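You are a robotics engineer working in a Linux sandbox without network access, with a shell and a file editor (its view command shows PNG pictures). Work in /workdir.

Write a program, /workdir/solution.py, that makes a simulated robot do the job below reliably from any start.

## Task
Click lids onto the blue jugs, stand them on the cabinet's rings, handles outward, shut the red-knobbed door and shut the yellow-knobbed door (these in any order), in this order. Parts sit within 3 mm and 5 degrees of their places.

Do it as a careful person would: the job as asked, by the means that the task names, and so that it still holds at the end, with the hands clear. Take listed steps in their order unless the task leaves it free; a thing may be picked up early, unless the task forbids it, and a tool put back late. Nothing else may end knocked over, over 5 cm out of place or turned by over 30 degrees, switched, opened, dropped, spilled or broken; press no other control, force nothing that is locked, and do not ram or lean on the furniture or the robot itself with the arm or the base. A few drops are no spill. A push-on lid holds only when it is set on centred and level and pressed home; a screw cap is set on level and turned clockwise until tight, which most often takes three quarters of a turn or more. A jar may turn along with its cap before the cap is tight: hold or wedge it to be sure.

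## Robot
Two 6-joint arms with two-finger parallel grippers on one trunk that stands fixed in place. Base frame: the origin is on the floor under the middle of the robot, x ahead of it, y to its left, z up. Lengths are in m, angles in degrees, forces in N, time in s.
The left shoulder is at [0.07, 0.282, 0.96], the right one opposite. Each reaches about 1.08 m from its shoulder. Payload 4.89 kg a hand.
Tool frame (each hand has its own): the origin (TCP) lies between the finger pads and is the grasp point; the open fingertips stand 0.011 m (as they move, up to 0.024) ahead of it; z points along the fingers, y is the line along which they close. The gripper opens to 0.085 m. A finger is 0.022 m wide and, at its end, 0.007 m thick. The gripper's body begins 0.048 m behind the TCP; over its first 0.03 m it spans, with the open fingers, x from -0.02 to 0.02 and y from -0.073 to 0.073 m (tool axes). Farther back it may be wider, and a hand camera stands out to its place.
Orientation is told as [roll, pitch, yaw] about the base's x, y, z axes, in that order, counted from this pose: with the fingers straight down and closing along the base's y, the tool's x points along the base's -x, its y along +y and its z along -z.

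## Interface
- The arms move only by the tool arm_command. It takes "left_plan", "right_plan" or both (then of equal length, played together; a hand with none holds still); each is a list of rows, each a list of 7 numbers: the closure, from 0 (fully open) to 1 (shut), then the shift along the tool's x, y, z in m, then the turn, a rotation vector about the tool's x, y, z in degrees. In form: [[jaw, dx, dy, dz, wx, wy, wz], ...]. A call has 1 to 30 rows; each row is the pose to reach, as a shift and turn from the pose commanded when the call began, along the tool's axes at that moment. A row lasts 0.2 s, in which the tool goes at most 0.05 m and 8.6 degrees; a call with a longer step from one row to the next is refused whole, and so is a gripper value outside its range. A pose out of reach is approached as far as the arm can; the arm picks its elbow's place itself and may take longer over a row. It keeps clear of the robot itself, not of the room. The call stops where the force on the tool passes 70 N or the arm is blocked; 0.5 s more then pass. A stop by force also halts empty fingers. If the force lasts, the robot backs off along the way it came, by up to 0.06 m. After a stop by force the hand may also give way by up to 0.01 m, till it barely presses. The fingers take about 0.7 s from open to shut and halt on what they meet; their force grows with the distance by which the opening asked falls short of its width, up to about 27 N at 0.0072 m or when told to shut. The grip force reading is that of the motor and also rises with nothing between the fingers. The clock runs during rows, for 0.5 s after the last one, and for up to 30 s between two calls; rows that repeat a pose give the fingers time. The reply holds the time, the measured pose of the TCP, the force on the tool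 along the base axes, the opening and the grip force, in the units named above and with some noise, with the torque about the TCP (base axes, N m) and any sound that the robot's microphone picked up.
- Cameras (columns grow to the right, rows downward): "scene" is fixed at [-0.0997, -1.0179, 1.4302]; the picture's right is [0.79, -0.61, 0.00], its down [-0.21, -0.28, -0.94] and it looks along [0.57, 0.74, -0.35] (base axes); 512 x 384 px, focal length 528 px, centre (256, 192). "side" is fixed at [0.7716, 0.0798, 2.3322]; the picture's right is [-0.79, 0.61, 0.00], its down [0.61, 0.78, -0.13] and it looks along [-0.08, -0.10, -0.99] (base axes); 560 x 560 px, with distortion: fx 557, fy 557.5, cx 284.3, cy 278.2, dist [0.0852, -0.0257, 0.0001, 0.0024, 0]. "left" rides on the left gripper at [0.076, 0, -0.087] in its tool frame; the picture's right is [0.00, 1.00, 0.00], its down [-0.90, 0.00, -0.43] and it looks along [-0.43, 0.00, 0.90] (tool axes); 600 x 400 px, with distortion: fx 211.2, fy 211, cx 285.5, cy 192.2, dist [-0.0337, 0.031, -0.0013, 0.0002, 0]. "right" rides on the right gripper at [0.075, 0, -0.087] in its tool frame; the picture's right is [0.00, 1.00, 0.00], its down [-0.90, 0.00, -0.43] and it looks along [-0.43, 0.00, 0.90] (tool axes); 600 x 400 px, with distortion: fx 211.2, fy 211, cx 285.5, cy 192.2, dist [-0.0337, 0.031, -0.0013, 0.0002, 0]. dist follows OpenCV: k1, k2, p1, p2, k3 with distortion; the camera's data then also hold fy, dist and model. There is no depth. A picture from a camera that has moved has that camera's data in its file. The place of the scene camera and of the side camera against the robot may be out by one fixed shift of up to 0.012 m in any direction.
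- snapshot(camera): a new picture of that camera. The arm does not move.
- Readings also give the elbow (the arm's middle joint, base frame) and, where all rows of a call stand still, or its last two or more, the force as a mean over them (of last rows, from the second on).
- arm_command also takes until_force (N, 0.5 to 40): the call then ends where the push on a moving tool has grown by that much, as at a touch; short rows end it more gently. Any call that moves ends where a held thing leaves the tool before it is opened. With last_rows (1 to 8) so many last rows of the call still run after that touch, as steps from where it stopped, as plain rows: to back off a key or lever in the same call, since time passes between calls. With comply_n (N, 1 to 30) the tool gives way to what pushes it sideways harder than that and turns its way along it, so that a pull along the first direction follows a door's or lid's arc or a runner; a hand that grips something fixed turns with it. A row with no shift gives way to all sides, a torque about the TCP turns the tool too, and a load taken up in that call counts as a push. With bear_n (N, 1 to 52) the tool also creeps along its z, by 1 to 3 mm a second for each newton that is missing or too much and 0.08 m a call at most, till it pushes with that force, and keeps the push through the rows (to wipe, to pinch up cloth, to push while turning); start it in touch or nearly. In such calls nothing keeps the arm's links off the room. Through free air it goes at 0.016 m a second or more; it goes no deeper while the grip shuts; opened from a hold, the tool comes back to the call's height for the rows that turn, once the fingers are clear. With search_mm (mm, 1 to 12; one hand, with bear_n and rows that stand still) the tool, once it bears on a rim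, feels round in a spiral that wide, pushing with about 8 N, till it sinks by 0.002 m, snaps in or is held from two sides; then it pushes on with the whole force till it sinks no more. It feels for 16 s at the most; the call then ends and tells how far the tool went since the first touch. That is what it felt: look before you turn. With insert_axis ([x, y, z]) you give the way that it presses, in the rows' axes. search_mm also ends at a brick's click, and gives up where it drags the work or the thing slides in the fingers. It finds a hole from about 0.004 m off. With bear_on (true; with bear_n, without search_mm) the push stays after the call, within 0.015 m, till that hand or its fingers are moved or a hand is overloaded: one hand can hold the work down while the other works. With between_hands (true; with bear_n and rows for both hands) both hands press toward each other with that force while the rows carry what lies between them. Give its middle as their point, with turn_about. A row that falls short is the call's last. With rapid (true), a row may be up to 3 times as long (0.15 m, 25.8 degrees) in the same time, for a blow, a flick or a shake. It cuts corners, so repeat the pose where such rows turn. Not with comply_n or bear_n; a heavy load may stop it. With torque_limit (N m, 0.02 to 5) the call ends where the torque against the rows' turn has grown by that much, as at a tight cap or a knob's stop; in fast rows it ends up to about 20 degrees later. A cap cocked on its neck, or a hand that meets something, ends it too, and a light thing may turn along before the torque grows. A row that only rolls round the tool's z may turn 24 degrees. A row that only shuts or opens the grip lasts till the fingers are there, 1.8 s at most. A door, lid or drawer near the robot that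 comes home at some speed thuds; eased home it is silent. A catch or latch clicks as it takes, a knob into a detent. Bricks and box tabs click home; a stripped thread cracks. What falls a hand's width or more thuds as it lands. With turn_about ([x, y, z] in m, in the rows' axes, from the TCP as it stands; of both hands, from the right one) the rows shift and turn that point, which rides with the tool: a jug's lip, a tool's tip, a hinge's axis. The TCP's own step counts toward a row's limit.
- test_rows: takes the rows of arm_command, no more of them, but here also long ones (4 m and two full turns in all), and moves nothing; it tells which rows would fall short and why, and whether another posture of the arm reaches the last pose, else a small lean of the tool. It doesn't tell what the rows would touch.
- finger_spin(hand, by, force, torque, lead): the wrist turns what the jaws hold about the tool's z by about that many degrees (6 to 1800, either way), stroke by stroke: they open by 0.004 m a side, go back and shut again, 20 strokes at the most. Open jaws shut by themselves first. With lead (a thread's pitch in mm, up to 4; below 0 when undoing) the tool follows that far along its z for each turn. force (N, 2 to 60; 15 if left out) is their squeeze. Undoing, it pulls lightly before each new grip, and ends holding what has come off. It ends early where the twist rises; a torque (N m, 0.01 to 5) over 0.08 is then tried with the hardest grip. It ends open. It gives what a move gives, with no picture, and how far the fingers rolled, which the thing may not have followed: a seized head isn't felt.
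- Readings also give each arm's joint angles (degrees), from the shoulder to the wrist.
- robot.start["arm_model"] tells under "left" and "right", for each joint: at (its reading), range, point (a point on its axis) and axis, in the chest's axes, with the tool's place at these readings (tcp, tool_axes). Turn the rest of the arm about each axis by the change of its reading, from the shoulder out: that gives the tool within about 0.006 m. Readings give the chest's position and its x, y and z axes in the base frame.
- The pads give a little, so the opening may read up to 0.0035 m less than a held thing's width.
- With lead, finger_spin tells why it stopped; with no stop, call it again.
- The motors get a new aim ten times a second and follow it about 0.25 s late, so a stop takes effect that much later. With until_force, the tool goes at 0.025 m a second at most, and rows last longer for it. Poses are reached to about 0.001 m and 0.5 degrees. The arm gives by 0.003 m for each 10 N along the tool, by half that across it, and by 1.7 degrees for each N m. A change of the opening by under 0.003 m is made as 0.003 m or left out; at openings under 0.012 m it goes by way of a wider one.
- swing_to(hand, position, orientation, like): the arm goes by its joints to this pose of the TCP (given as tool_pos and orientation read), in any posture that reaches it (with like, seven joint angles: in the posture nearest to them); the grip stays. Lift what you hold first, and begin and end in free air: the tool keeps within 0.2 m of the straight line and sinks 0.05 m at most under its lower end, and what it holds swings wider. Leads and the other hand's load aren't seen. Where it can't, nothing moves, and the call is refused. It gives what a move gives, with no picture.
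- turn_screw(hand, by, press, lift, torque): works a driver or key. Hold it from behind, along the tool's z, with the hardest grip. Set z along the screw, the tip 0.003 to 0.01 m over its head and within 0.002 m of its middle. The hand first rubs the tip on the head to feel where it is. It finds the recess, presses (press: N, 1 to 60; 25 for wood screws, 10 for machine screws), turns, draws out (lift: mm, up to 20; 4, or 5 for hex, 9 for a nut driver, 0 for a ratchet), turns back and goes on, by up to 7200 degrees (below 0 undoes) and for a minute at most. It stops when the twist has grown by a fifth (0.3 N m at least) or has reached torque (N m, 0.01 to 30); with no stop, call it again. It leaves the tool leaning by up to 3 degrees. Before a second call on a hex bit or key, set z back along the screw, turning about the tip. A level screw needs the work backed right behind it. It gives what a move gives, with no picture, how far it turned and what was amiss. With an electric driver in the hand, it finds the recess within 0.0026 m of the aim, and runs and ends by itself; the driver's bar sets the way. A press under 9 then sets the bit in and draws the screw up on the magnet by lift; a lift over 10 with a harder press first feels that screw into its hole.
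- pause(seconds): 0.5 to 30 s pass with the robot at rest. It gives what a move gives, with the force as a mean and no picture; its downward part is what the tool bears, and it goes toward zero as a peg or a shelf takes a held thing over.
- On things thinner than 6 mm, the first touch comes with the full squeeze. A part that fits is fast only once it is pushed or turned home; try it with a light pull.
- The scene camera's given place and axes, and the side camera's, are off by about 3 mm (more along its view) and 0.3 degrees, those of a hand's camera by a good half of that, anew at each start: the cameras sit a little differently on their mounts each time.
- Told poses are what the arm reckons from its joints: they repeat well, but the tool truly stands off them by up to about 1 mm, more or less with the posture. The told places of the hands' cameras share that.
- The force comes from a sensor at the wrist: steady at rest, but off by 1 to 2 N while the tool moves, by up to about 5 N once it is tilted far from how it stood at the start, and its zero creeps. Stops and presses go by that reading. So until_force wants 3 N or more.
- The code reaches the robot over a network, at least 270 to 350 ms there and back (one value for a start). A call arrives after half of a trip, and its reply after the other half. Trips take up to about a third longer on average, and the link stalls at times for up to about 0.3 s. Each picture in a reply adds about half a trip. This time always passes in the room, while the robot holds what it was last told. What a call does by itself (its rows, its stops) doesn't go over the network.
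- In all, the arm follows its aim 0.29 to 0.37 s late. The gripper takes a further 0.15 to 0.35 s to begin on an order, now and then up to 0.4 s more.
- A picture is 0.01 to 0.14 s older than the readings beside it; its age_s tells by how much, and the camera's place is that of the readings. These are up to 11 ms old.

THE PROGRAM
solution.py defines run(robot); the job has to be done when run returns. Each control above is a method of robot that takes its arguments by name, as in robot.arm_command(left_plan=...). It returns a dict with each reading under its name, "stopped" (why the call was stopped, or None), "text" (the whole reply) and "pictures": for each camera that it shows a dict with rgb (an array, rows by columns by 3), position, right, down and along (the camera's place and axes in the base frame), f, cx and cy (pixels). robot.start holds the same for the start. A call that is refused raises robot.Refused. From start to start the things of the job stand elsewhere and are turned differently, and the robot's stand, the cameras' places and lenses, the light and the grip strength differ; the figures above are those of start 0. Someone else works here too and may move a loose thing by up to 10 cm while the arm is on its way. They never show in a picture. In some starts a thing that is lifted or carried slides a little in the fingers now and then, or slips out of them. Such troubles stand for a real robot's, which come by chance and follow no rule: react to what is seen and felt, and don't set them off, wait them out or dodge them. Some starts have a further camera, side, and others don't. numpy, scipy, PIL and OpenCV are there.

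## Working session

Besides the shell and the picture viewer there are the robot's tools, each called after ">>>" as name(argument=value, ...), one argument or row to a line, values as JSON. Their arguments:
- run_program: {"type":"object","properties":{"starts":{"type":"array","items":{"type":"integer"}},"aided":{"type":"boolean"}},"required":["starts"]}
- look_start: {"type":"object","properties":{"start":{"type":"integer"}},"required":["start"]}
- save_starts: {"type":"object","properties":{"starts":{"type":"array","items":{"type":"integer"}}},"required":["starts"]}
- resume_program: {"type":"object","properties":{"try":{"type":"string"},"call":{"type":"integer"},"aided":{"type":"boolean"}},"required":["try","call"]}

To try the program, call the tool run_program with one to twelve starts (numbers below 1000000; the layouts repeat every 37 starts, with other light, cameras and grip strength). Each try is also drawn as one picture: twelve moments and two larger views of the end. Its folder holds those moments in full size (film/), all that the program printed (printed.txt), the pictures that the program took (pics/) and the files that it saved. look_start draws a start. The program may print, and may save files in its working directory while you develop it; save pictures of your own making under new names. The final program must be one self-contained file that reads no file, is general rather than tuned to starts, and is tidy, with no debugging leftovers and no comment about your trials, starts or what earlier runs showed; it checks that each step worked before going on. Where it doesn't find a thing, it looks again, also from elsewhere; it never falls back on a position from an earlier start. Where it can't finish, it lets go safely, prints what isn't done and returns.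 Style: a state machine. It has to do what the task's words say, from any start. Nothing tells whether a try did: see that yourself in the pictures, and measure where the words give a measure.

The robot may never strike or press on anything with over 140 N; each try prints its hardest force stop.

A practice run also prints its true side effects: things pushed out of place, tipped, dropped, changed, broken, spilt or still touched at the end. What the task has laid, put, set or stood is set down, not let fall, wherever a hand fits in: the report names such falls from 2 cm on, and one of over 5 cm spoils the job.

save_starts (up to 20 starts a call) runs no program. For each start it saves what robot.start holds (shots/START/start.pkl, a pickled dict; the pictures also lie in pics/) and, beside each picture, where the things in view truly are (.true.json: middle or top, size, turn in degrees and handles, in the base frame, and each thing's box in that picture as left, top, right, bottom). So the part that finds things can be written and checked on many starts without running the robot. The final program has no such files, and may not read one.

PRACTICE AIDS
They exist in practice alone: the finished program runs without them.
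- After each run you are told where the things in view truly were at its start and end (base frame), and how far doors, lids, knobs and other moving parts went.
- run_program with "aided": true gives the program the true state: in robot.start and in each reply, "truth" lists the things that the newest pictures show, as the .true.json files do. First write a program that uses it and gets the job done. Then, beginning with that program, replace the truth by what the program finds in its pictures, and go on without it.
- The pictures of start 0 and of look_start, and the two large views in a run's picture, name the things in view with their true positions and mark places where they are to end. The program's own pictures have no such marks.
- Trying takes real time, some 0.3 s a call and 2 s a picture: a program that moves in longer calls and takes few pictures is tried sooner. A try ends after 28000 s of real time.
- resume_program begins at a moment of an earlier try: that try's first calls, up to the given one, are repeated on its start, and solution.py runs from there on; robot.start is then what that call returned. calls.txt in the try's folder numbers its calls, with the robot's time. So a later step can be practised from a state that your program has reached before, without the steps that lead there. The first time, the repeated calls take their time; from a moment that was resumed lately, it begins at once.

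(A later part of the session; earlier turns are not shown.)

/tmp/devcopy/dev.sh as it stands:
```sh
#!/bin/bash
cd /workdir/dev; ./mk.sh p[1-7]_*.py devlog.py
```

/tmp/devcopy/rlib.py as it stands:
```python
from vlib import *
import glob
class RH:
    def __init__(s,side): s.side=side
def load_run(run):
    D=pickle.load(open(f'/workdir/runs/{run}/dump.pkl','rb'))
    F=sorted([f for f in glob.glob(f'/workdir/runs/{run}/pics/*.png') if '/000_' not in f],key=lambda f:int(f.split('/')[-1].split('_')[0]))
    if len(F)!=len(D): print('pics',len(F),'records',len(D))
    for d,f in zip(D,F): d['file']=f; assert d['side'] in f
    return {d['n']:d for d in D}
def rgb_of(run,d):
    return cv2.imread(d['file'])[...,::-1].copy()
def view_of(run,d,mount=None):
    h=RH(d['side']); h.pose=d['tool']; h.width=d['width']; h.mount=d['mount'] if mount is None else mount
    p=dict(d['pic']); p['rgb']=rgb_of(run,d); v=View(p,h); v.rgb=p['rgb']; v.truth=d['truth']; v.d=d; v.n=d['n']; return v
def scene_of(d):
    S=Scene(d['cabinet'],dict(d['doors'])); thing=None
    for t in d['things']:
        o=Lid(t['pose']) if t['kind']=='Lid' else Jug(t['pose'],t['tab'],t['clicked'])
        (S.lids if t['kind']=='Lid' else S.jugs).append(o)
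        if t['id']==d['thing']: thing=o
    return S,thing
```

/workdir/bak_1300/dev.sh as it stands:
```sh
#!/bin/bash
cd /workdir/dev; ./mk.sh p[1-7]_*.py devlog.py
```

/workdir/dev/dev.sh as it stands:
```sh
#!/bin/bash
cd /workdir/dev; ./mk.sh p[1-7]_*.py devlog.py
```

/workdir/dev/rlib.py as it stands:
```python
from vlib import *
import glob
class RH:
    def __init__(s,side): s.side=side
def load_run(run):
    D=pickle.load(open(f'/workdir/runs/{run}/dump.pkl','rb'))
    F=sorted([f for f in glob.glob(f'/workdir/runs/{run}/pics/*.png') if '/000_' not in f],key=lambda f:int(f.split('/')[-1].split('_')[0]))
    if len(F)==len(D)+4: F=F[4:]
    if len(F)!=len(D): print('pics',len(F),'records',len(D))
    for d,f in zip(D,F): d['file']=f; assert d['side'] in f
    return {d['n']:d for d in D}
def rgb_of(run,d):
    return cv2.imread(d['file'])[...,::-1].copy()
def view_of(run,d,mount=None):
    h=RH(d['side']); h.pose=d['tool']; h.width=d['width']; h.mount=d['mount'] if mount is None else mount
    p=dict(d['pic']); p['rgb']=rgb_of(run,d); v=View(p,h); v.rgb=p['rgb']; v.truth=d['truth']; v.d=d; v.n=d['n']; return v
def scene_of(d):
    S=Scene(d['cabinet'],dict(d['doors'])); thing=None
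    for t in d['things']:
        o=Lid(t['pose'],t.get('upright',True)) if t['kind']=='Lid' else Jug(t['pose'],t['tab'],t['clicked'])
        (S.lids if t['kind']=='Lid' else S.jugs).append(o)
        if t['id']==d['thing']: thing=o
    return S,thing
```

```bash
cd /workdir/dev; cat p4_hands.py p5_vision.py
```

```text
# -------------------------------------------------------------------------------- driving the arms


class Trouble(Exception):
    """A step did not work out."""


class Shortfall(Trouble):
    """An arm came only part of the way to a pose."""


class Hand:
    """One arm with its gripper and camera: sends poses as rows and keeps the newest readings."""

    ROWS = 30

    def __init__(self, robot, side, readings, chest):
        self.robot, self.side, self.readings = robot, side, readings
        self.kinematics = Kinematics(robot.start['arm_model'][side], chest)
        self.outward = np.sign(self.kinematics.base[1])
        self.park = hand_pose(self.kinematics.base + [0.36, 0.14 * self.outward, 0.24], 15.0 * self.outward)
        self.eye = apply(inverse(self.pose), robot.start['pictures'][side]['position'])
        self.mount = np.eye(4)  # how the camera stands off its told pose
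        self.aim = self.pose
        self.opening = FULL_OPENING
        self.heard = ''
        self.load = None
        self.held = None  # the load's pose in the tool's frame

    @property
    def pose(self):
        pose = shift(*self.readings[self.side + '_tool_pos'])
        angles = self.readings[self.side + '_orientation']
        pose[:3, :3] = Rotation.from_euler('xyz', angles, degrees=True).as_matrix()
        return pose @ FINGERS_DOWN

    @property
    def parked(self):
        return gap(self.pose, self.park)[0] < 0.01

    @property
    def width(self):
        return self.readings[self.side + '_gripper_width']

    @property
    def force(self):
        return np.array(self.readings[self.side + '_ft_force'])

    def holding(self, pose):
        """The tool's pose that brings the load to a pose."""
        return pose @ inverse(self.held)

    def look(self):
        return View(self.robot.snapshot(camera=self.side)['pictures'][self.side], self)

    def send(self, poses, **options):
        """Plays the poses as the rows of one call; returns why it stopped early, if it did."""
        steps = inverse(self.aim) @ np.array(poses)
        turns = Rotation.from_matrix(steps[:, :3, :3]).as_rotvec(degrees=True)
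        closure = np.full(len(steps), np.clip(1.0 - self.opening / FULL_OPENING, 0.0, 1.0))
        plan = {self.side + '_plan': np.c_[closure, steps[:, :3, 3], turns].tolist()}
        try:
            reply = self.robot.arm_command(**plan, **options)
        except self.robot.Refused as refusal:
            raise Trouble(f'the {self.side} arm refused a move: {refusal}') from refusal
        self.readings.update(reply)
        self.heard = ' '.join(line for line in reply['text'].splitlines() if line.startswith('heard'))
        self.aim = self.pose if reply['stopped'] or 'out of reach' in reply['text'] else poses[-1]
        if self.load is not None:
            self.load.pose = self.pose @ self.held
            if 'left the tool' in (reply['stopped'] or ''):
                raise Trouble(f'the {self.load.name} has slipped out of the fingers')
        return reply['stopped']

    def go(self, goal, speed=0.2, tolerance=0.002):
        """Moves straight through free air, easing in and out."""
        for _ in range(3):
            distance, angle = gap(self.aim, goal)
            rows = max(7.5 * distance / speed, angle / 5.3 * max(1.0, 0.12 / speed), 2.0)
            calls = int(np.ceil(rows / (self.ROWS - 1)))
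            parts = np.linspace(0.0, 1.0, int(np.ceil(rows / calls)) + 1)[1:]
            for end in along(self.aim, goal, np.arange(1, calls + 1) / calls):
                stopped = self.send([*along(self.aim, end, parts ** 2 * (3.0 - 2.0 * parts)), end])
                if stopped:
                    raise Trouble(f'the {self.side} arm was stopped: {stopped}')
            distance, angle = gap(self.pose, goal)
            if distance < tolerance and angle < 1.0:
                return
            self.aim = self.pose
        if distance > 0.005 or angle > 3.0:
            raise Shortfall(f'the {self.side} arm fell short of a pose')

    def follow(self, way):
        """Goes through the way points; False if there are none."""
        for pose in way or ():
            self.go(pose, 0.22 if self.load is None else 0.15)
        return bool(way)

    def feel(self, goal, force, step=0.005):
        """Moves straight and slowly until it meets that much force; returns the way that is left."""
        line = between(self.aim, goal, step, 1.0)
        for first in range(0, len(line), self.ROWS):
            if self.send(line[first:first + self.ROWS], until_force=force):
                break
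        return gap(self.pose, goal)[0]

    def grip(self, opening):
        if opening != self.opening:
            self.opening = opening
            self.send([self.aim])

    def press_down(self, sound, limit):
        """Pushes down in small steps up to a force; True if the sound was heard."""
        start = self.aim
        self.send([start] * 2)
        slack = self.force[2]
        for depth in np.arange(0.003, 0.03, 0.003):
            stopped = self.send([shift(z=-depth) @ start] * 3)
            if stopped or sound in self.heard or self.force[2] - slack > limit:
                break
        heard = sound in self.heard
        self.go(shift(z=min(self.pose[2, 3] - start[2, 3], 0.0)) @ start, 0.06)
        return heard


# ------------------------------------------------------------------------------------------ seeing


class View:
    """A picture of a hand camera, with the hand's state when it was taken."""

    def __init__(self, picture, hand):
        self.hand, self.tool = hand, hand.pose
        self.told = camera_pose(picture)
        self.focal = np.array([picture['f'], picture.get('fy', picture['f'])])
        self.centre = np.array([picture['cx'], picture['cy']])
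        self.distortion = picture.get('dist', np.zeros(5))
        self.free = self.past_gripper(picture['rgb'].shape[:2], hand.width)
        rgb = cv2.GaussianBlur(picture['rgb'].astype(np.float32), (0, 0), 0.7)
        red, green, blue = cv2.split(rgb / colour_cast(rgb[self.free > 0.0]))
        total = red + green + blue + 30.0
        self.blue = (green + blue - 2.0 * red) / total
        self.crisp = (green + blue - 2.0 * red) / cv2.GaussianBlur(total, (0, 0), 5.0)
        self.colours = {'red': (red - green) / total, 'yellow': (green - blue) / total}
        self.light = np.log(total)

    @property
    def camera(self):
        return self.told @ self.hand.mount

    def project(self, points):
        return self.pixels(apply(inverse(self.camera), points))

    def pixels(self, points):
        """Where points in the camera's frame lie in the picture."""
        x, y = (np.clip(points[..., k] / np.maximum(points[..., 2], 1e-3), -2.0, 2.0) for k in (0, 1))
        k1, k2, p1, p2, k3 = self.distortion
        square = x * x + y * y
        radial = np.maximum(1.0 + square * (k1 + square * (k2 + square * k3)), 0.8) + 2.0 * (p1 * y + p2 * x)
        return self.centre + self.focal * np.stack([x * radial + p2 * square, y * radial + p1 * square], -1)

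    def past_gripper(self, size, opening):
        """1 where the picture shows the room, 0 where the gripper is in the way."""
        free = np.zeros(size, np.float32)
        free[3:-3, 3:-3] = 1.0
        for part in gripper_parts(opening):
            corners = self.pixels(apply(inverse(self.camera) @ self.tool, part))
            cv2.fillConvexPoly(free, cv2.convexHull(corners.round().astype(np.int32)), 0.0)
        return cv2.erode(free, np.ones((9, 9), np.uint8))

    @staticmethod
    def sample(image, pixels):
        return ndimage.map_coordinates(image, [pixels[..., 1], pixels[..., 0]], order=1)

    def sees(self, points, screens=()):
        """Which of the points are in the picture and hidden by neither the gripper nor the screens."""
        return (self.sample(self.free, self.project(points)) > 0.99) & ~hidden(self.camera[:3, 3], points, screens)

    def edges(self, pixels, normals, lines, reach):
        """How far along each normal, within reach pixels, the blue ends or (lines) peaks, and how sharply."""
        steps = np.arange(-reach - 3.0, reach + 3.1, 0.5)
        profile = self.sample(self.blue if reach > 2.0 else self.crisp,
                              pixels[:, None] + steps[:, None] * normals[:, None])
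        fall = np.where(lines[:, None], profile[:, 5:-5] - (profile[:, :-10] + profile[:, 10:]) / 2,
                        profile[:, 3:-7] - profile[:, 7:-3])
        steps = steps[5:-5]
        peaks = (fall[:, 1:-1] >= fall[:, :-2]) & (fall[:, 1:-1] > fall[:, 2:])
        merit = peaks * np.sqrt(np.maximum(fall[:, 1:-1], 0.0)) * np.exp(-0.5 * (steps[1:-1] / reach) ** 2)
        rows, best = np.arange(len(pixels)), merit.argmax(axis=1) + 1
        before, peak, after = (fall[rows, best + k] for k in (-1, 0, 1))
        fine = np.clip((after - before) / np.maximum(4.0 * peak - 2.0 * (before + after), 1e-9), -0.5, 0.5)
        return steps[best] + 0.5 * fine, peak * (merit.max(axis=1) > 0.0)


def colour_cast(colours):
    """The tint of the nearly grey ones among the colours."""
    tints = colours / (colours.mean(axis=1, keepdims=True) + 1.0)
    return np.median(tints[np.ptp(tints, axis=1) <= max(0.25, np.ptp(tints, axis=1).min())], axis=0) + 1e-6


def camera_pose(picture):
    pose = np.eye(4)
    pose[:3] = np.transpose([picture[key] for key in ('right', 'down', 'along', 'position')])
    return pose


def gripper_parts(opening):
    """Convex point sets that cover what a hand's camera sees of its gripper."""
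    half, tip = opening / 2, tip_reach(opening)
    elbow = np.interp(opening, [0.0, 0.045, FULL_OPENING], [0.056, 0.061, 0.063])
    sections = [(0.010, half, half + 0.0075, tip), (0.009, half, half + 0.012, tip - 0.027),
                (0.009, half, half + 0.027, tip - 0.05), (0.011, 0.0, elbow + 0.008, tip - 0.096)]
    rings = [[(x, y, z) for x in (-wide, wide) for y in (inner, outer)] for wide, inner, outer, z in sections]
    fingers = [np.array(a + b) * [1, side, 1] for a, b in zip(rings, rings[1:]) for side in (1, -1)]
    return fingers + [np.array(list(itertools.product((-0.02, 0.03), (-0.04, 0.04), (-0.048, -0.09))))]


def hidden(eye, points, screens):
    """Which of the points have one of the solids between them and the eye."""
    blocked = np.zeros(np.shape(points)[:-1], bool)
    rays = np.reshape(points, (-1, 3)).T - eye[:, None]
    for solid in screens:
        half = np.add(solid.half, [0.9 * solid.radius, 0.9 * solid.radius, 0.0])
        origin, ray = (eye - solid.pose[:3, 3]) @ solid.pose[:3, :3], solid.pose[:3, :3].T @ rays + 1e-12
        near, far = (-half - origin)[:, None] / ray, (half - origin)[:, None] / ray
        enters, leaves = np.minimum(near, far).max(axis=0), np.maximum(near, far).min(axis=0)
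        blocked |= ((enters < leaves) & (leaves > 0.0) & (leaves < 1.0)).reshape(blocked.shape)
    return blocked


@dataclass
class Shape:
    """What a thing looks like: convex parts that give its silhouette, and closed thin lines."""
    parts: list
    lines: list = ()
    haze: float = 0.1  # by how many pixels the whole silhouette may look too wide or too narrow
    layered: bool = False  # whether a part shows its edge in front of the parts before it

    def outline(self, view, pose):
        """Points of the silhouette and the lines in the thing's frame, their outward normals in
        the picture, and which of them belong to lines."""
        seen = inverse(view.camera) @ pose
        hulls, pieces = [], [(np.zeros((0, 3)), np.zeros((0, 2)), np.zeros(0))]
        for k, part in enumerate(self.parts):
            pixels = view.pixels(apply(seen, part))
            order = cv2.convexHull(pixels.astype(np.float32), returnPoints=False)[:, 0]
            sides = pixels[np.roll(order, -1)] - pixels[order]
            lengths, normals = np.hypot(*sides.T) + 1e-9, outward(pixels[order], sides)
            ends = np.cumsum(lengths)
            along = np.arange(1.0, ends[-1], max(2.5, ends[-1] / 150))
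            side = np.searchsorted(ends, along)
            left = ((ends[side] - along) / lengths[side])[:, None]
            pieces.append((left * part[order[side]] + (1.0 - left) * part[order[(side + 1) % len(order)]],
                           normals[side], np.full(len(side), k)))
            hulls.append((normals, np.sum(pixels[order] * normals, axis=1)[:, None]))
        points, normals, owners = map(np.concatenate, zip(*pieces))
        probes, clear = view.pixels(apply(seen, points)), np.ones(len(points), bool)
        for (k, (sides, offsets)), ahead in itertools.product(enumerate(hulls), (0.5, 3.0)):
            beyond = (sides @ (probes + ahead * normals).T - offsets).max(axis=0) > 0.0
            clear &= beyond | (owners >= k if self.layered else owners == k)
        pieces = []
        for line in self.lines:
            pixels = view.pixels(apply(seen, line))
            clear &= cdist(probes, pixels).min(axis=1) > 3.0
            pieces.append((line, outward(pixels, np.roll(pixels, -1, 0) - np.roll(pixels, 1, 0)),
                           np.ones(len(line), bool)))
        pieces.append((points[clear], normals[clear], np.zeros(clear.sum(), bool)))
        return [np.concatenate(piece) for piece in zip(*pieces)]


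def outward(corners, tangents):
    """The outward normals of a convex polygon, from its tangents at the corners."""
    normals = unit(tangents[:, ::-1] * [1.0, -1.0])
    return normals * np.sign(np.sum(normals * (corners - corners.mean(axis=0))))


@dataclass
class Fit:
    pose: np.ndarray
    values: np.ndarray
    support: float  # the share of the outline in view that lies on an edge
    points: np.ndarray  # of the outline in view, in the thing's frame

    @property
    def count(self):
        return len(self.points)


# How many pixels from the outline the rounds of a fit look for edges.
LOOSE, WIDE = (14.0, 10.0, 7.0, 5.0, 3.0, 2.0), (8.0, 5.0, 3.0, 2.0, 2.0)
NEAR, NARROW = (3.0, 2.0, 2.0), (2.0, 2.0, 2.0)


def fit(views, shape, pose_of, spread, screens=(), reaches=WIDE):
    """Finds the values, expected to lie within their spread, for which the shape at
    pose_of(values, view) has its outline on the edges in the views."""
    spread, values = np.array(spread), np.zeros(len(spread))
    for reach in reaches:
        rows = []
        for view in views:
            pose = pose_of(values, view)
            points, normals, lines = shape.outline(view, pose)
            seen = view.sees(apply(pose, points), screens)
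            if seen.sum() >= 5:
                points, normals, lines = points[seen], normals[seen], lines[seen]
                varied = np.array([pose] + [pose_of(values + step, view) for step in np.diag(spread) / 100.0])
                pixels, *shifted = view.project(apply(varied, points))
                slopes = 100.0 * np.sum((shifted - pixels) * normals, axis=-1)
                rows.append((*view.edges(pixels, normals, lines, reach),
                             np.transpose([*slopes, shape.haze * ~lines]), points))
        if not rows:
            return Fit(pose_of(values, None), values, 0.0, np.zeros((0, 3)))
        offsets, strengths, slopes, points = (np.concatenate(column) for column in zip(*rows))
        misses = offsets
        for scale in np.linspace(reach, reach / 3.0, 6):
            weights = np.clip(strengths / 0.06, 0.0, 1.0) ** 2 / (1.0 + (misses / scale) ** 2) ** 2 * 2.0 / reach
            step = np.linalg.solve((slopes.T * weights) @ slopes + np.eye(len(values) + 1),
                                   (slopes.T * weights) @ offsets - np.r_[values / spread, 0.0])
            misses = offsets - slopes @ step
        values = values + step[:-1] * spread
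    on_edge = np.clip(strengths / 0.04, 0.0, 1.0) * np.exp(-0.5 * (misses / 0.9) ** 2)
    return Fit(pose_of(values, None), values, float(on_edge.mean()), points)


def slid(pose, values):
    """A pose after a shift in x, y, z and a turn (rad) about the upright through its origin."""
    return shift(*pose[:3, 3] + values[:3]) @ nudge([0, 0, 0, 0, 0, values[3]]) @ shift(*-pose[:3, 3]) @ pose


RINGS = Shape([], [circle(RING_RADIUS, CABINET_FLOOR) + (x, y, 0.0) for x, y in RING_SPOTS])


def ring_filter(radius, step, width):
    """Weights that respond to a thin circle on a grid."""
    reach = int((radius + 4 * width) / step)
    across = (np.hypot(*np.mgrid[-reach:reach + 1, -reach:reach + 1]) * step - radius) / width
    on, beside = np.exp(-across ** 2 / 2), np.exp(-(abs(across) - 2.5) ** 2 / 2)
    return on / on.sum() - beside / beside.sum()


def find_cabinet(views):
    """The cabinet's pose, from the row of rings on its floor; None if the views don't show it."""
    step, corner = 0.004, np.array([0.35, -0.65])
    grid = corner + np.moveaxis(np.mgrid[:230, :325], 0, -1) * step
    lines = [cv2.morphologyEx(view.blue, cv2.MORPH_TOPHAT, np.ones((7, 7))).clip(0.0, 0.12) * view.free
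             for view in views]
    headings = np.arange(0.0, 180.0, 1.0)
    row = np.stack([np.cos(np.radians(headings)), np.sin(np.radians(headings))]) * RING_SPOTS[2, 0] / step
    guesses = []
    for height in np.arange(0.55, 0.9, 0.01):
        points = np.dstack([grid, np.full(grid.shape[:2], height)])
        votes = sum(view.sample(line, view.project(points)) for view, line in zip(views, lines))
        votes = cv2.filter2D(votes, -1, ring_filter(RING_RADIUS, step, step))
        peaks = np.argwhere(votes == ndimage.maximum_filter(votes, 9))
        for peak in peaks[np.argsort(-votes[tuple(peaks.T)])[:8]]:
            three = np.array([ndimage.map_coordinates(votes, peak[:, None] + k * row, order=1) for k in (-1, 0, 1)])
            merit = three.min(axis=0) + three.mean(axis=0)
            pose = standing(*corner + peak * step, height, headings[merit.argmax()])
            if pose[:2, 1] @ pose[:2, 3] < 0.0:
                pose = pose @ turn(Z, 180.0)
            guesses.append((merit.max(), pose @ shift(0.0, -RING_SPOTS[1, 1], -CABINET_FLOOR)))
    fits = [fit(views, RINGS, lambda values, _, pose=pose: slid(pose, values), (0.01, 0.01, 0.01, 0.03),
                Scene(pose).walls(), NEAR)
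            for _, pose in sorted(guesses, key=lambda guess: -guess[0])[:4]]
    best = max(fits, key=lambda found: found.support * found.count)
    return best.pose if best.support > 0.5 and best.count > 100 else None


def calibrate(views, scene, hands):
    """Fits the cabinet's pose and how each camera sits on its mount to views of the rings."""
    def pose_of(values, view):
        pose = slid(scene.cabinet, values)
        if view is None:
            return pose
        first = 4 + 6 * hands.index(view.hand)
        return view.camera @ inverse(view.camera @ nudge(values[first:first + 6])) @ pose

    found = fit(views, RINGS, pose_of, [0.01, 0.01, 0.01, 0.03] + ([0.0008] * 3 + [0.0013] * 3) * len(hands),
                scene.screens(), (5.0, 3.0, 2.0, 2.0))
    scene.cabinet = found.pose
    for hand, values in zip(hands, found.values[4:].reshape(-1, 6)):
        hand.mount = hand.mount @ nudge(values)
    return found
```

```bash
cd /workdir/dev; ./dev.sh; mkdir -p /workdir/bak_1635; cp p[1-7]_*.py /workdir/bak_1635/; cat summ.py; tail -5 /workdir/solution.py
```

```text
from rlib import *
import re
np.set_printoptions(precision=1, suppress=True, linewidth=200)
for run in sorted(sum([glob.glob('/workdir/runs/'+a+'*') for a in sys.argv[1:]],[])):
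    if not os.path.exists(run+'/log.txt'): print(run,'no log'); continue
    L=open(run+'/log.txt').read().splitlines(); name=run.split('/')[-1]
    pecks=sum(bool(re.match(r'\s+feel left 2\d',l)) for l in L); sup=[float(m.group(1)) for l in L if (m:=re.search(r'(?:held #\d+ \w+ sup |/)(0\.\d\d) cnt',l))]
    slips=[l.split()[1] for l in L if l.strip().startswith('held') and (m:=re.search(r'moved \[(.*?)\] ([\d.]+)deg',l)) and (np.linalg.norm(np.fromstring(m.group(1),sep=' '))>3.5)]
    print(name,L[-1],'pecks',pecks,'minsup',sorted(sup)[:2],'slips',len(slips),open(run+'/printed.txt').read()[-300:].replace('\n',' | '))
    for k,l in enumerate(L):
        if 'CRASH' in l or 'TIME CAP' in l or ('stop=' in l and 'touch' not in l and 'stop=None' not in l) or 'thud' in l: print('   ',l.strip()[:200])
    D=pickle.load(open(run+'/dump.pkl','rb')); I=[d for d in D if d['state']=='inspect' and d['truth']]
    if I:
        T=[t for d in D for t in d['truth'] or []]; P={t['name'][0]:np.array(t['pivot']) for t in T if 'knobbed' in t['name']}
        cab=[t for t in T if t['name']=='jug cabinet']; C=standing(*(P['r']+P['y'])/2,round(heading_of(P['y']-P['r'])))
        if cab: C[:2,3]=(C[:2,3]+np.array(cab[0]['centre'][:2])-0.0785*C[:2,1])/2
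        out=[]
        for t in I[-1]['truth']:
            if t['name']=='small blue jug':
                l=apply(inverse(C),truth_jug(t)[:3,3])[:2]; e=min(l-RING_SPOTS,key=np.linalg.norm)*1000; out.append('%s %.0fdeg'%(e,wrap(t['yaw']-heading_of(C[:3,0]))))
        print('    final',' '.join(out))
def run(robot):
    JOB[0] = Job(Proxy(robot))
    try: JOB[0].run()
    except Exception: log('CRASH', traceback.format_exc()); raise
    log('END', dict(JOB[0].tries), 'real=%.0f' % (time.time() - T0))
```

>>> run_program(
  starts=[401,404,322,323,324,325,326,327],
  aided=true,
)

```text
start 401: the program ran to its end; ended at 827 s after 351 calls; force stops 0; side effects: none; picture: runs/035_start401/film.png
truly, at the start (base frame, m): small blue jug middle [0.522, 0.435, 0.796], turned 36.0 degrees; small blue jug middle [0.414, 0.251, 0.796], turned 92.0 degrees; small blue jug middle [1.044, -0.184, 0.796], turned 166.0 degrees; blue lid middle [0.574, 0.093, 0.745], turned -75.0 degrees; blue lid middle [0.663, 0.005, 0.745], turned -35.0 degrees; blue lid middle [0.751, -0.083, 0.745], turned 5.0 degrees; red-knobbed door middle [0.526, 0.186, 0.851], turned to 112.0 degrees (shut 0.0, open 120.0); yellow-knobbed door middle [0.843, -0.131, 0.851], turned to 112.0 degrees (shut 0.0, open 120.0)
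truly, at the end (base frame, m): small blue jug middle [0.799, 0.141, 0.806], turned -46.0 degrees; small blue jug middle [0.72, 0.221, 0.806], turned -46.0 degrees; small blue jug middle [0.879, 0.062, 0.806], turned -46.0 degrees; blue lid middle [0.732, 0.233, 0.883], turned 153.0 degrees; blue lid middle [0.891, 0.075, 0.883], turned 70.0 degrees; blue lid middle [0.812, 0.153, 0.883], turned -70.0 degrees; red-knobbed door middle [0.675, 0.146, 0.851], turned to 0.0 degrees (shut 0.0, open 120.0); yellow-knobbed door middle [0.804, 0.018, 0.851], turned to -0.0 degrees (shut 0.0, open 120.0)
truly, parts that move: red-knobbed door turns from 0 (shut) to 120 (open) degrees: 112 at the start, 0 to 112 on the way, 0 at the end; yellow-knobbed door turns from 0 (shut) to 120 (open) degrees: 112 at the start, 0 to 112 on the way, -0 at the end; left glass door turns from 0 (shut) to 95 (open) degrees: 0 at the start, 0 to 0 on the way, 0 at the end; teal gift box left front ear turns from 90 (shut) to 0 (open) degrees: 0 at the start, 0 to 0 on the way, 0 at the end; teal gift box left outer wall turns from 90 (shut) to 0 (open) degrees: 0 at the start, 0 to 0 on the way, 0 at the end; teal gift box left wall top turns from 90 (shut) to 0 (open) degrees: 0 at the start, 0 to 0 on the way, 0 at the end; teal gift box left inner wall turns from 90 (shut) to 0 (open) degrees: 0 at the start, 0 to 0 on the way, 0 at the end; teal gift box front wall turns from 90 (shut) to 0 (open) degrees: 0 at the start, 0 to 0 on the way, 0 at the end

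start 404: the program ran to its end; ended at 935 s after 377 calls; force stops 0; side effects: none; picture: runs/035_start404/film.png
truly, at the start (base frame, m): small blue jug middle [0.889, 0.208, 0.796], turned -58.0 degrees; small blue jug middle [0.778, 0.481, 0.744], turned 163.0 degrees; small blue jug middle [0.796, -0.417, 0.796], turned 152.0 degrees; blue lid middle [0.672, 0.06, 0.745], turned -120.0 degrees; blue lid middle [0.672, -0.065, 0.745], turned -80.0 degrees; blue lid middle [0.635, -0.196, 0.745], turned 100.0 degrees; red-knobbed door middle [0.703, 0.159, 0.851], turned to 112.0 degrees (shut 0.0, open 120.0); yellow-knobbed door middle [0.703, -0.289, 0.851], turned to 112.0 degrees (shut 0.0, open 120.0); jug cabinet middle [0.866, -0.065, 0.849], turned -90.0 degrees
truly, at the end (base frame, m): small blue jug middle [0.864, -0.066, 0.806], turned -90.0 degrees; small blue jug middle [0.865, 0.046, 0.806], turned -90.0 degrees; small blue jug middle [0.865, -0.177, 0.806], turned -90.0 degrees; blue lid middle [0.882, 0.046, 0.883], turned 40.0 degrees; blue lid middle [0.882, -0.065, 0.883], turned -122.0 degrees; blue lid middle [0.883, -0.177, 0.883], turned -132.0 degrees; red-knobbed door middle [0.781, 0.025, 0.851], turned to 0.0 degrees (shut 0.0, open 120.0); yellow-knobbed door middle [0.781, -0.156, 0.851], turned to -0.0 degrees (shut 0.0, open 120.0)
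truly, parts that move: red-knobbed door turns from 0 (shut) to 120 (open) degrees: 112 at the start, 0 to 112 on the way, 0 at the end; yellow-knobbed door turns from 0 (shut) to 120 (open) degrees: 112 at the start, 0 to 112 on the way, -0 at the end; left glass door turns from 0 (shut) to 95 (open) degrees: 0 at the start, 0 to 0 on the way, 0 at the end; teal gift box right outer wall turns from 90 (shut) to 0 (open) degrees: 0 at the start, 0 to 0 on the way, 0 at the end; teal gift box front wall turns from 90 (shut) to 0 (open) degrees: 0 at the start, 0 to 0 on the way, 0 at the end; teal gift box right back ear turns from 90 (shut) to 0 (open) degrees: 0 at the start, 0 to 0 on the way, 0 at the end; teal gift box back wall turns from 90 (shut) to 0 (open) degrees: 0 at the start, 0 to 0 on the way, 0 at the end; kitchen scale tare button slides from 0 (shut) to 2 (open) mm: -0 at the start, -0 to -0 on the way, -0 at the end

start 322: the program ran to its end; ended at 1100 s after 435 calls; force stops 0; side effects: none; picture: runs/035_start322/film.png
truly, at the start (base frame, m): small blue jug middle [0.87, 0.317, 0.796], turned -85.0 degrees; small blue jug middle [0.707, 0.346, 0.796], turned -21.0 degrees; small blue jug middle [0.761, -0.383, 0.796], turned -126.0 degrees; blue lid middle [0.672, 0.06, 0.745], turned -120.0 degrees; blue lid middle [0.672, -0.065, 0.745], turned -80.0 degrees; blue lid middle [0.672, -0.19, 0.745], turned -40.0 degrees; red-knobbed door middle [0.703, 0.159, 0.851], turned to 112.0 degrees (shut 0.0, open 120.0); yellow-knobbed door middle [0.703, -0.289, 0.851], turned to 112.0 degrees (shut 0.0, open 120.0)
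truly, at the end (base frame, m): small blue jug middle [0.864, 0.046, 0.806], turned -89.0 degrees; small blue jug middle [0.864, -0.065, 0.806], turned -91.0 degrees; small blue jug middle [0.865, -0.177, 0.806], turned -90.0 degrees; blue lid middle [0.883, -0.177, 0.883], turned -74.0 degrees; blue lid middle [0.882, 0.047, 0.883], turned -75.0 degrees; blue lid middle [0.882, -0.065, 0.883], turned -111.0 degrees; red-knobbed door middle [0.781, 0.026, 0.851], turned to 0.0 degrees (shut 0.0, open 120.0); yellow-knobbed door middle [0.781, -0.156, 0.851], turned to -0.0 degrees (shut 0.0, open 120.0)
truly, parts that move: red-knobbed door turns from 0 (shut) to 120 (open) degrees: 112 at the start, 0 to 112 on the way, 0 at the end; yellow-knobbed door turns from 0 (shut) to 120 (open) degrees: 112 at the start, 0 to 112 on the way, -0 at the end; left glass door turns from 0 (shut) to 95 (open) degrees: 0 at the start, 0 to 0 on the way, 0 at the end; teal gift box front wall turns from 90 (shut) to 0 (open) degrees: 0 at the start, 0 to 0 on the way, 0 at the end; teal gift box right front ear turns from 90 (shut) to 0 (open) degrees: 0 at the start, 0 to 0 on the way, 0 at the end; teal gift box right outer wall turns from 90 (shut) to 0 (open) degrees: 0 at the start, 0 to 0 on the way, 0 at the end; teal gift box right wall top turns from 90 (shut) to 0 (open) degrees: 0 at the start, 0 to 0 on the way, 0 at the end; teal gift box right inner wall turns from 90 (shut) to 0 (open) degrees: 0 at the start, 0 to 0 on the way, 0 at the end
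carry: the lid has shifted in the fingers and needs a new grip
recover: the lid has slipped out of the fingers
seat_lid: the lid has shifted in the fingers and needs a new grip

start 323: the program ran to its end; ended at 1668 s after 541 calls; force stops 0; side effects: none; picture: runs/035_start323/film.png
truly, at the start (base frame, m): small blue jug middle [0.595, 0.285, 0.796], turned 106.0 degrees; small blue jug middle [0.374, 0.233, 0.796], turned 166.0 degrees; small blue jug middle [0.944, -0.303, 0.796], turned -169.0 degrees; blue lid middle [0.574, 0.023, 0.745], turned -75.0 degrees; blue lid middle [0.663, -0.066, 0.745], turned -35.0 degrees; blue lid middle [0.751, -0.154, 0.745], turned 5.0 degrees; red-knobbed door middle [0.526, 0.115, 0.851], turned to 112.0 degrees (shut 0.0, open 120.0); yellow-knobbed door middle [0.843, -0.202, 0.851], turned to 112.0 degrees (shut 0.0, open 120.0); jug cabinet middle [0.8, 0.072, 0.849], turned -45.0 degrees
truly, at the end (base frame, m): small blue jug middle [0.031, -0.994, 0.034], turned -79.0 degrees; small blue jug middle [0.72, 0.149, 0.806], turned -45.0 degrees; small blue jug middle [0.798, 0.07, 0.806], turned -45.0 degrees; blue lid middle [0.732, 0.162, 0.883], turned 79.0 degrees; blue lid middle [0.811, 0.083, 0.883], turned 93.0 degrees; blue lid middle [-0.046, -0.98, 0.047], turned -91.0 degrees; red-knobbed door middle [0.526, 0.115, 0.851], turned to 112.0 degrees (shut 0.0, open 120.0); yellow-knobbed door middle [0.843, -0.202, 0.851], turned to 112.0 degrees (shut 0.0, open 120.0)
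truly, parts that move: red-knobbed door turns from 0 (shut) to 120 (open) degrees: 112 at the start, 112 to 112 on the way, 112 at the end; yellow-knobbed door turns from 0 (shut) to 120 (open) degrees: 112 at the start, 112 to 112 on the way, 112 at the end; left glass door turns from 0 (shut) to 95 (open) degrees: 0 at the start, 0 to 0 on the way, 0 at the end; teal gift box left front ear turns from 90 (shut) to 0 (open) degrees: 0 at the start, 0 to 0 on the way, 0 at the end; teal gift box left outer wall turns from 90 (shut) to 0 (open) degrees: 0 at the start, 0 to 0 on the way, 0 at the end; teal gift box left wall top turns from 90 (shut) to 0 (open) degrees: 0 at the start, 0 to 0 on the way, 0 at the end; teal gift box left inner wall turns from 90 (shut) to 0 (open) degrees: 0 at the start, 0 to 0 on the way, 0 at the end; teal gift box front wall turns from 90 (shut) to 0 (open) degrees: 0 at the start, 0 to 0 on the way, 0 at the end
take: the jug has slipped out of the fingers
choose: no move is left that would help
choose: no move is left that would help
choose: no move is left that would help
choose: no move is left that would help
choose: no move is left that would help
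choose: no move is left that would help
choose: no move is left that would help
Not done: 1 of 3 jugs not on a ring.
Not done: the red-knobbed door is not shut.
Not done: the yellow-knobbed door is not shut.

start 324: the program ran to its end; ended at 872 s after 358 calls; force stops 0; side effects: none; picture: runs/035_start324/film.png
truly, at the start (base frame, m): small blue jug middle [0.48, 0.501, 0.745], turned -153.0 degrees; small blue jug middle [0.368, 0.124, 0.796], turned 134.0 degrees; small blue jug middle [0.932, -0.316, 0.796], turned -104.0 degrees; blue lid middle [0.539, -0.013, 0.745], turned -75.0 degrees; blue lid middle [0.627, -0.101, 0.745], turned -35.0 degrees; blue lid middle [0.738, -0.189, 0.745], turned 43.0 degrees; red-knobbed door middle [0.491, 0.079, 0.851], turned to 112.0 degrees (shut 0.0, open 120.0); yellow-knobbed door middle [0.808, -0.237, 0.851], turned to 112.0 degrees (shut 0.0, open 120.0); jug cabinet middle [0.765, 0.036, 0.849], turned -45.0 degrees
truly, at the end (base frame, m): small blue jug middle [0.684, 0.114, 0.806], turned -44.0 degrees; small blue jug middle [0.764, 0.035, 0.806], turned -46.0 degrees; small blue jug middle [0.843, -0.044, 0.806], turned -45.0 degrees; blue lid middle [0.776, 0.048, 0.883], turned 90.0 degrees; blue lid middle [0.697, 0.127, 0.883], turned 153.0 degrees; blue lid middle [0.855, -0.031, 0.883], turned 109.0 degrees; red-knobbed door middle [0.64, 0.04, 0.851], turned to 0.0 degrees (shut 0.0, open 120.0); yellow-knobbed door middle [0.768, -0.088, 0.851], turned to -0.0 degrees (shut 0.0, open 120.0)
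truly, parts that move: red-knobbed door turns from 0 (shut) to 120 (open) degrees: 112 at the start, 0 to 112 on the way, 0 at the end; yellow-knobbed door turns from 0 (shut) to 120 (open) degrees: 112 at the start, 0 to 112 on the way, -0 at the end; left glass door turns from 0 (shut) to 95 (open) degrees: 0 at the start, 0 to 0 on the way, 0 at the end; teal gift box left front ear turns from 90 (shut) to 0 (open) degrees: 0 at the start, 0 to 0 on the way, 0 at the end; teal gift box left outer wall turns from 90 (shut) to 0 (open) degrees: 0 at the start, 0 to 0 on the way, 0 at the end; teal gift box left wall top turns from 90 (shut) to 0 (open) degrees: 0 at the start, 0 to 0 on the way, 0 at the end; teal gift box left inner wall turns from 90 (shut) to 0 (open) degrees: 0 at the start, 0 to 0 on the way, 0 at the end; teal gift box front wall turns from 90 (shut) to 0 (open) degrees: 0 at the start, 0 to 0 on the way, 0 at the end

start 325: the program ran to its end; ended at 804 s after 340 calls; force stops 0; side effects: none; picture: runs/035_start325/film.png
truly, at the start (base frame, m): small blue jug middle [0.602, 0.258, 0.796], turned 57.0 degrees; small blue jug middle [0.345, 0.208, 0.796], turned -45.0 degrees; small blue jug middle [0.901, -0.304, 0.796], turned -161.0 degrees; blue lid middle [0.549, 0.018, 0.745], turned 129.0 degrees; blue lid middle [0.611, -0.136, 0.745], turned 19.0 degrees; blue lid middle [0.692, -0.23, 0.745], turned 44.0 degrees; red-knobbed door middle [0.491, 0.079, 0.851], turned to 112.0 degrees (shut 0.0, open 120.0); yellow-knobbed door middle [0.808, -0.237, 0.851], turned to 112.0 degrees (shut 0.0, open 120.0); jug cabinet middle [0.765, 0.036, 0.849], turned -45.0 degrees; bottle cap middle [0.983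, 0.219, 0.918], turned -45.0 degrees; plastic cup middle [0.764, 0.382, 0.76], turned -55.0 degrees; pine board middle [0.704, -0.025, 0.722], turned -45.0 degrees; tumbler middle [0.891, 0.311, 0.756], turned -135.0 degrees
truly, at the end (base frame, m): small blue jug middle [0.763, 0.035, 0.806], turned -46.0 degrees; small blue jug middle [0.684, 0.114, 0.806], turned -46.0 degrees; small blue jug middle [0.842, -0.044, 0.806], turned -47.0 degrees; blue lid middle [0.697, 0.127, 0.883], turned 128.0 degrees; blue lid middle [0.776, 0.047, 0.883], turned -72.0 degrees; blue lid middle [0.855, -0.031, 0.883], turned 164.0 degrees; red-knobbed door middle [0.64, 0.04, 0.851], turned to 0.0 degrees (shut 0.0, open 120.0); yellow-knobbed door middle [0.768, -0.088, 0.851], turned to -0.0 degrees (shut 0.0, open 120.0)
truly, parts that move: red-knobbed door turns from 0 (shut) to 120 (open) degrees: 112 at the start, 0 to 112 on the way, 0 at the end; yellow-knobbed door turns from 0 (shut) to 120 (open) degrees: 112 at the start, 0 to 112 on the way, -0 at the end; left glass door turns from 0 (shut) to 95 (open) degrees: 0 at the start, 0 to 0 on the way, 0 at the end; teal gift box right outer wall turns from 90 (shut) to 0 (open) degrees: 0 at the start, 0 to 0 on the way, 0 at the end; teal gift box right wall top turns from 90 (shut) to 0 (open) degrees: 0 at the start, 0 to 0 on the way, 0 at the end; teal gift box right inner wall turns from 90 (shut) to 0 (open) degrees: 0 at the start, 0 to 0 on the way, 0 at the end; teal gift box front wall turns from 90 (shut) to 0 (open) degrees: 0 at the start, 0 to 0 on the way, 0 at the end; teal gift box right back ear turns from 90 (shut) to 0 (open) degrees: 0 at the start, 0 to 0 on the way, 0 at the end

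start 326: the program ran to its end; ended at 755 s after 302 calls; force stops 0; side effects: none; picture: runs/035_start326/film.png
truly, at the start (base frame, m): small blue jug middle [0.525, 0.184, 0.796], turned -135.0 degrees; small blue jug middle [0.368, 0.14, 0.796], turned -128.0 degrees; small blue jug middle [0.913, -0.459, 0.796], turned -40.0 degrees; blue lid middle [0.539, -0.083, 0.745], turned -75.0 degrees; blue lid middle [0.634, -0.159, 0.745], turned -49.0 degrees; blue lid middle [0.716, -0.26, 0.745], turned 5.0 degrees; red-knobbed door middle [0.491, 0.009, 0.851], turned to 112.0 degrees (shut 0.0, open 120.0); yellow-knobbed door middle [0.808, -0.308, 0.851], turned to 112.0 degrees (shut 0.0, open 120.0); jug cabinet middle [0.765, -0.034, 0.849], turned -45.0 degrees
truly, at the end (base frame, m): small blue jug middle [0.763, -0.036, 0.806], turned -46.0 degrees; small blue jug middle [0.684, 0.044, 0.806], turned -46.0 degrees; small blue jug middle [0.843, -0.114, 0.806], turned -47.0 degrees; blue lid middle [0.697, 0.056, 0.883], turned 12.0 degrees; blue lid middle [0.776, -0.023, 0.883], turned 39.0 degrees; blue lid middle [0.856, -0.102, 0.883], turned 3.0 degrees; red-knobbed door middle [0.64, -0.031, 0.851], turned to 0.0 degrees (shut 0.0, open 120.0); yellow-knobbed door middle [0.768, -0.159, 0.851], turned to -0.0 degrees (shut 0.0, open 120.0)
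truly, parts that move: red-knobbed door turns from 0 (shut) to 120 (open) degrees: 112 at the start, 0 to 112 on the way, 0 at the end; yellow-knobbed door turns from 0 (shut) to 120 (open) degrees: 112 at the start, 0 to 112 on the way, -0 at the end; left glass door turns from 0 (shut) to 95 (open) degrees: 0 at the start, 0 to 0 on the way, 0 at the end; teal gift box left front ear turns from 90 (shut) to 0 (open) degrees: 0 at the start, 0 to 0 on the way, 0 at the end; teal gift box left outer wall turns from 90 (shut) to 0 (open) degrees: 0 at the start, 0 to 0 on the way, 0 at the end; teal gift box left wall top turns from 90 (shut) to 0 (open) degrees: 0 at the start, 0 to 0 on the way, 0 at the end; teal gift box left inner wall turns from 90 (shut) to 0 (open) degrees: 0 at the start, 0 to 0 on the way, 0 at the end; teal gift box front wall turns from 90 (shut) to 0 (open) degrees: 0 at the start, 0 to 0 on the way, 0 at the end

start 327: the program ran to its end; ended at 1043 s after 449 calls; force stops 0; side effects: none; picture: runs/035_start327/film.png
truly, at the start (base frame, m): small blue jug middle [0.522, 0.435, 0.796], turned 36.0 degrees; small blue jug middle [0.414, 0.251, 0.796], turned 92.0 degrees; small blue jug middle [1.044, -0.184, 0.796], turned 166.0 degrees; blue lid middle [0.574, 0.093, 0.745], turned -75.0 degrees; blue lid middle [0.663, 0.005, 0.745], turned -35.0 degrees; blue lid middle [0.751, -0.083, 0.745], turned 5.0 degrees; red-knobbed door middle [0.526, 0.186, 0.851], turned to 112.0 degrees (shut 0.0, open 120.0); yellow-knobbed door middle [0.843, -0.131, 0.851], turned to 112.0 degrees (shut 0.0, open 120.0); jug cabinet middle [0.8, 0.142, 0.849], turned -45.0 degrees; plastic cup middle [0.799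, 0.488, 0.76], turned -55.0 degrees; bottle cap middle [1.018, 0.325, 0.918], turned -45.0 degrees
truly, at the end (base frame, m): small blue jug middle [0.718, 0.221, 0.806], turned -47.0 degrees; small blue jug middle [0.799, 0.141, 0.806], turned -46.0 degrees; small blue jug middle [0.877, 0.062, 0.806], turned -46.0 degrees; blue lid middle [0.812, 0.154, 0.883], turned 153.0 degrees; blue lid middle [0.731, 0.233, 0.883], turned -123.0 degrees; blue lid middle [0.89, 0.075, 0.883], turned -133.0 degrees; red-knobbed door middle [0.676, 0.147, 0.851], turned to 0.0 degrees (shut 0.0, open 120.0); yellow-knobbed door middle [0.804, 0.018, 0.851], turned to -0.0 degrees (shut 0.0, open 120.0)
truly, parts that move: red-knobbed door turns from 0 (shut) to 120 (open) degrees: 112 at the start, 0 to 112 on the way, 0 at the end; yellow-knobbed door turns from 0 (shut) to 120 (open) degrees: 112 at the start, 0 to 112.1 on the way, -0 at the end; left glass door turns from 0 (shut) to 95 (open) degrees: 0 at the start, 0 to 0 on the way, 0 at the end; teal gift box left front ear turns from 90 (shut) to 0 (open) degrees: 0 at the start, 0 to 0 on the way, 0 at the end; teal gift box left outer wall turns from 90 (shut) to 0 (open) degrees: 0 at the start, 0 to 0 on the way, 0 at the end; teal gift box front wall turns from 90 (shut) to 0 (open) degrees: 0 at the start, 0 to 0 on the way, 0 at the end; kitchen scale tare button slides from 0 (shut) to 2 (open) mm: -0 at the start, -0 to -0 on the way, -0 at the end
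carry: the lid has slipped out of the fingers
take: a lid is not where it was
```

```bash
cd /workdir/dev; python3 summ.py 035; grep -n "APPROACH\|TROUBLE" /workdir/runs/035_start323/log.txt | head -30; grep -n -B14 -A12 "TROUBLE take" /workdir/runs/035_start323/log.txt | cut -c1-220; grep "stub" /workdir/runs/035*/log.txt
```

```text
035_start322 END {'move': 11, 'trouble': 3, 'refuge': 0, 'slide': 1} real=955 pecks 1 minsup [0.52, 0.53] slips 3 carry: the lid has shifted in the fingers and needs a new grip | recover: the lid has slipped out of the fingers | seat_lid: the lid has shifted in the fingers and needs a new grip | 
    #60 r stop='stopped in row 11 (right hand): the held thing left the tool; the commanded pose is now the measured one' F=[0.  0.5 0.1] w=0.0000 ['heard: thud'] [684.  -74.3 882.2]
    final [ 0.9 -0.5] 1deg [ 0.1 -0.5] -1deg [-0.8  0.6] 0deg
035_start323 END {'move': 16, 'trouble': 8, 'refuge': 0, 'slide': 1, 'stuck': 7} real=1640 pecks 0 minsup [0.48, 0.61] slips 2  would help | choose: no move is left that would help | choose: no move is left that would help | choose: no move is left that would help | choose: no move is left that would help | Not done: 1 of 3 jugs not on a ring. | Not done: the red-knobbed door is not shut. | Not done: the yellow-knobbed door is not shut. | 
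    #174 r stop='stopped in row 5 (right hand): the held thing left the tool; the commanded pose is now the measured one' F=[-2.2  0.3 -1.5] w=0.0000 [] [626.4 -37.  886.2]
    #175 r stop=None F=[-2.4  0.1 -1.3] w=0.0425 ['heard: thud, thud, thud, thud']
035_start324 END {'move': 10, 'slide': 1, 'refuge': 0} real=708 pecks 1 minsup [0.54, 0.54] slips 0 
    final [ 0.1 -0.5] 1deg [0.7 0.2] -1deg [-0.4  0.2] 0deg
035_start325 END {'move': 9, 'slide': 1, 'refuge': 0} real=643 pecks 1 minsup [0.49, 0.52] slips 0 
    final [ 0.5 -1. ] -1deg [ 0.6 -0.3] -1deg [-0.7 -0.3] -2deg
035_start326 END {'move': 8, 'slide': 1, 'refuge': 0} real=616 pecks 1 minsup [0.49, 0.49] slips 0 
    final [ 0.3 -0.8] -1deg [ 0.4 -0.1] -1deg [-0.2  0.6] -2deg
035_start327 END {'move': 13, 'trouble': 2, 'refuge': 0, 'slide': 1} real=914 pecks 1 minsup [0.03, 0.54] slips 2 carry: the lid has slipped out of the fingers | take: a lid is not where it was | 
    #104 r stop='stopped in row 5 (right hand): the held thing left the tool; the commanded pose is now the measured one' F=[0.3 0.3 0.4] w=0.0000 [] [668.1   8.5 876.8]
    final [-0.4 -0.8] -2deg [ 0.7 -0.1] -1deg [-0.8 -0.8] -1deg
035_start401 END {'move': 10, 'slide': 1, 'refuge': 0} real=675 pecks 3 minsup [0.52, 0.52] slips 1 
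    final [0.5 0.1] -1deg [0.6 0.8] -1deg [0.4 0.8] -1deg
035_start404 END {'move': 10, 'slide': 1, 'refuge': 0} real=734 pecks 2 minsup [0.47, 0.48] slips 0 
    final [ 0.8 -0.4] 0deg [1.3 0.6] 0deg [-0.8  0.6] 0deg
17:APPROACH #39 t=87 real=154 right Lid tab 0>0 (-0.13,-0.12)>(-0.41,-0.13)  c2.7
36:APPROACH #71 t=170 real=215 right Lid tab 15>15 (-0.00,-0.12)>(0.38,-0.10)  c2.1
55:APPROACH #105 t=235 real=273 right Lid tab 0>0 (0.13,-0.12)>(-0.30,0.07)  c1.1
74:APPROACH #136 t=298 real=332 left Jug tab 0>0 (-0.31,0.07)>(-0.11,-0.08)  c3.7
88:APPROACH #160 t=356 real=368 right Jug shelve 65>65 (-0.11,-0.09)>(-0.00,0.10)  c2.0
94:TROUBLE take the jug has slipped out of the fingers
129:APPROACH #243 t=670 real=720 right Jug tab 15>15 (0.38,-0.10)>(0.11,-0.08)  c4.5
143:APPROACH #265 t=746 real=770 right Jug shelve 65>65 (0.11,-0.08)>(-0.00,0.10)  c2.0
166:APPROACH #295 t=801 real=817 left Jug tab 0>0 (-0.41,-0.13)>(-0.11,-0.08)  c4.3
180:APPROACH #319 t=862 real=857 right Jug shelve 65>65 (-0.11,-0.08)>(-0.11,0.10)  c2.4
203:TROUBLE choose no move is left that would help
237:TROUBLE choose no move is left that would help
249:TROUBLE choose no move is left that would help
261:TROUBLE choose no move is left that would help
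284:TROUBLE choose no move is left that would help
296:TROUBLE choose no move is left that would help
308:TROUBLE choose no move is left that would help
80- carry #150 t=330 real=348 
81-    held #155 Jug sup 0.77 cnt 202 w 0.0121 Fz -1.3 moved [0.6 0.3 1. ] 0.3deg err [-0.2  0.1  0.8] [ 0.1 -0.3  1.8] dyaw 1 tilt 0/0
82- set_down #155 t=347 real=363 
83-      #157 l stop='touch' F=[-0.3  0.6 -0.3] w=0.0121 [] 
84-    feel left 8.2
85-    lowered to 1.2
86-    locate #160 Jug n1 sup 0.84/0.84 cnt 174 moved [ 0.4 -1.2  0. ] 0.1deg err [-0.1 -0.  -0.7] [ 1.1 -0.6 -0.2] dyaw 1 tilt 0/0
87- choose #160 t=356 real=368 
88-APPROACH #160 t=356 real=368 right Jug shelve 65>65 (-0.11,-0.09)>(-0.00,0.10)  c2.0
89-    locate #166 Jug n1 sup 0.92/0.92 cnt 206 moved [-0.  -0.5  0. ] 0.5deg err [-0.2 -0.6 -0.7] [ 0.4 -1.3 -0.2] dyaw 0 tilt 0/0
90-    locate #169 Jug n2 sup 0.80/0.75 cnt 156 moved [-0.  -0.1  0. ] 0.1deg err [-0.3 -0.7 -0.7] [ 0.5 -1.4 -0.2] dyaw 1 tilt 0/0
91- take #170 t=381 real=378 
92-    locate #172 Jug n1 sup 0.66/0.66 cnt 141 moved [-0.8  2.2  0. ] 0.0deg err [-1.   1.6 -0.7] [-0.3  0.9 -0.2] dyaw 1 tilt 0/0
93-      #174 r stop='stopped in row 5 (right hand): the held thing left the tool; the commanded pose is now the measured one' F=[-2.2  0.3 -1.5] w=0.0000 [] [626.4 -37.  886.2]
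94:TROUBLE take the jug has slipped out of the fingers
95- recover #174 t=389 real=383 
96-      #175 r stop=None F=[-2.4  0.1 -1.3] w=0.0425 ['heard: thud, thud, thud, thud'] 
97- survey #178 t=401 real=388 
98-    door red 110.5028466915219 [112.0]
99-    door yellow 109.9967335069016 [112.0]
100-  (stock took 31s)
101-  stock from 8 views; doors {'red': 110.5028466915219, 'yellow': 109.9967335069016} cabinet [745.6  16.  721.8] -44.9 [([0.614, 0.145, 0.722], 112.0), ([0.874, -0.114, 0.722], 112.0), ([1.483, -0.481, 0.727], 0.0)]
102-     Jug [381.1 -96.9   0. ] kept 138.6599341949123 True merit 0.91  err [-0.4 -0.2 -0.7] [ 0.7  0.3 -0.2] dyaw -0 tilt 0/0
103-     Jug [-406.4 -126.6    0. ] kept -56.876547672840346 True merit 0.80  err [-0.  -1.3 -0.7] [ 0.7 -1.6 -0.2] dyaw -1 tilt 0/0
104-     Jug [ -1.    5.7 304.6]  -96.02496349580193 True merit 0.45 tumbled err [ 324.  -156.6  223.6] [ 248.1 -226.   227.8] dyaw 67 tilt 0/101
105-  (stock took 50s)
106-  stock from 10 views; doors {'red': 110.5028466915219, 'yellow': 109.9967335069016} cabinet [745.6  16.  721.8] -44.9 [([0.614, 0.145, 0.722], 112.0), ([0.874, -0.114, 0.722], 112.0), ([1.483, -0.481, 0.727], 0.0)]
```

```bash
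cd /workdir/runs/035_start323; ls film; sed -n 168,180p calls.txt | cut -c1-400; ls pics | sed -n 50,70p
```

```text
00_0s.png
01_45s.png
02_113s.png
03_167s.png
04_233s.png
05_330s.png
06_548s.png
07_786s.png
08_972s.png
09_1179s.png
10_1458s.png
11_1668s.png
168 378.5 s arm_command
169 378.9 s snapshot
170 380.8 s arm_command
171 384.1 s arm_command
172 384.4 s snapshot
173 386.8 s arm_command
174 388.8 s arm_command
175 390.6 s arm_command
176 393.7 s arm_command
177 399.8 s arm_command
178 401.3 s arm_command
179 403.0 s arm_command
180 408.8 s arm_command
072_right.png
073_right.json
073_right.png
076_right.json
076_right.png
078_right.json
078_right.png
091_right.json
091_right.png
095_right.json
095_right.png
097_right.json
097_right.png
101_right.json
101_right.png
104_right.json
104_right.png
109_right.json
109_right.png
110_right.json
110_right.png
```

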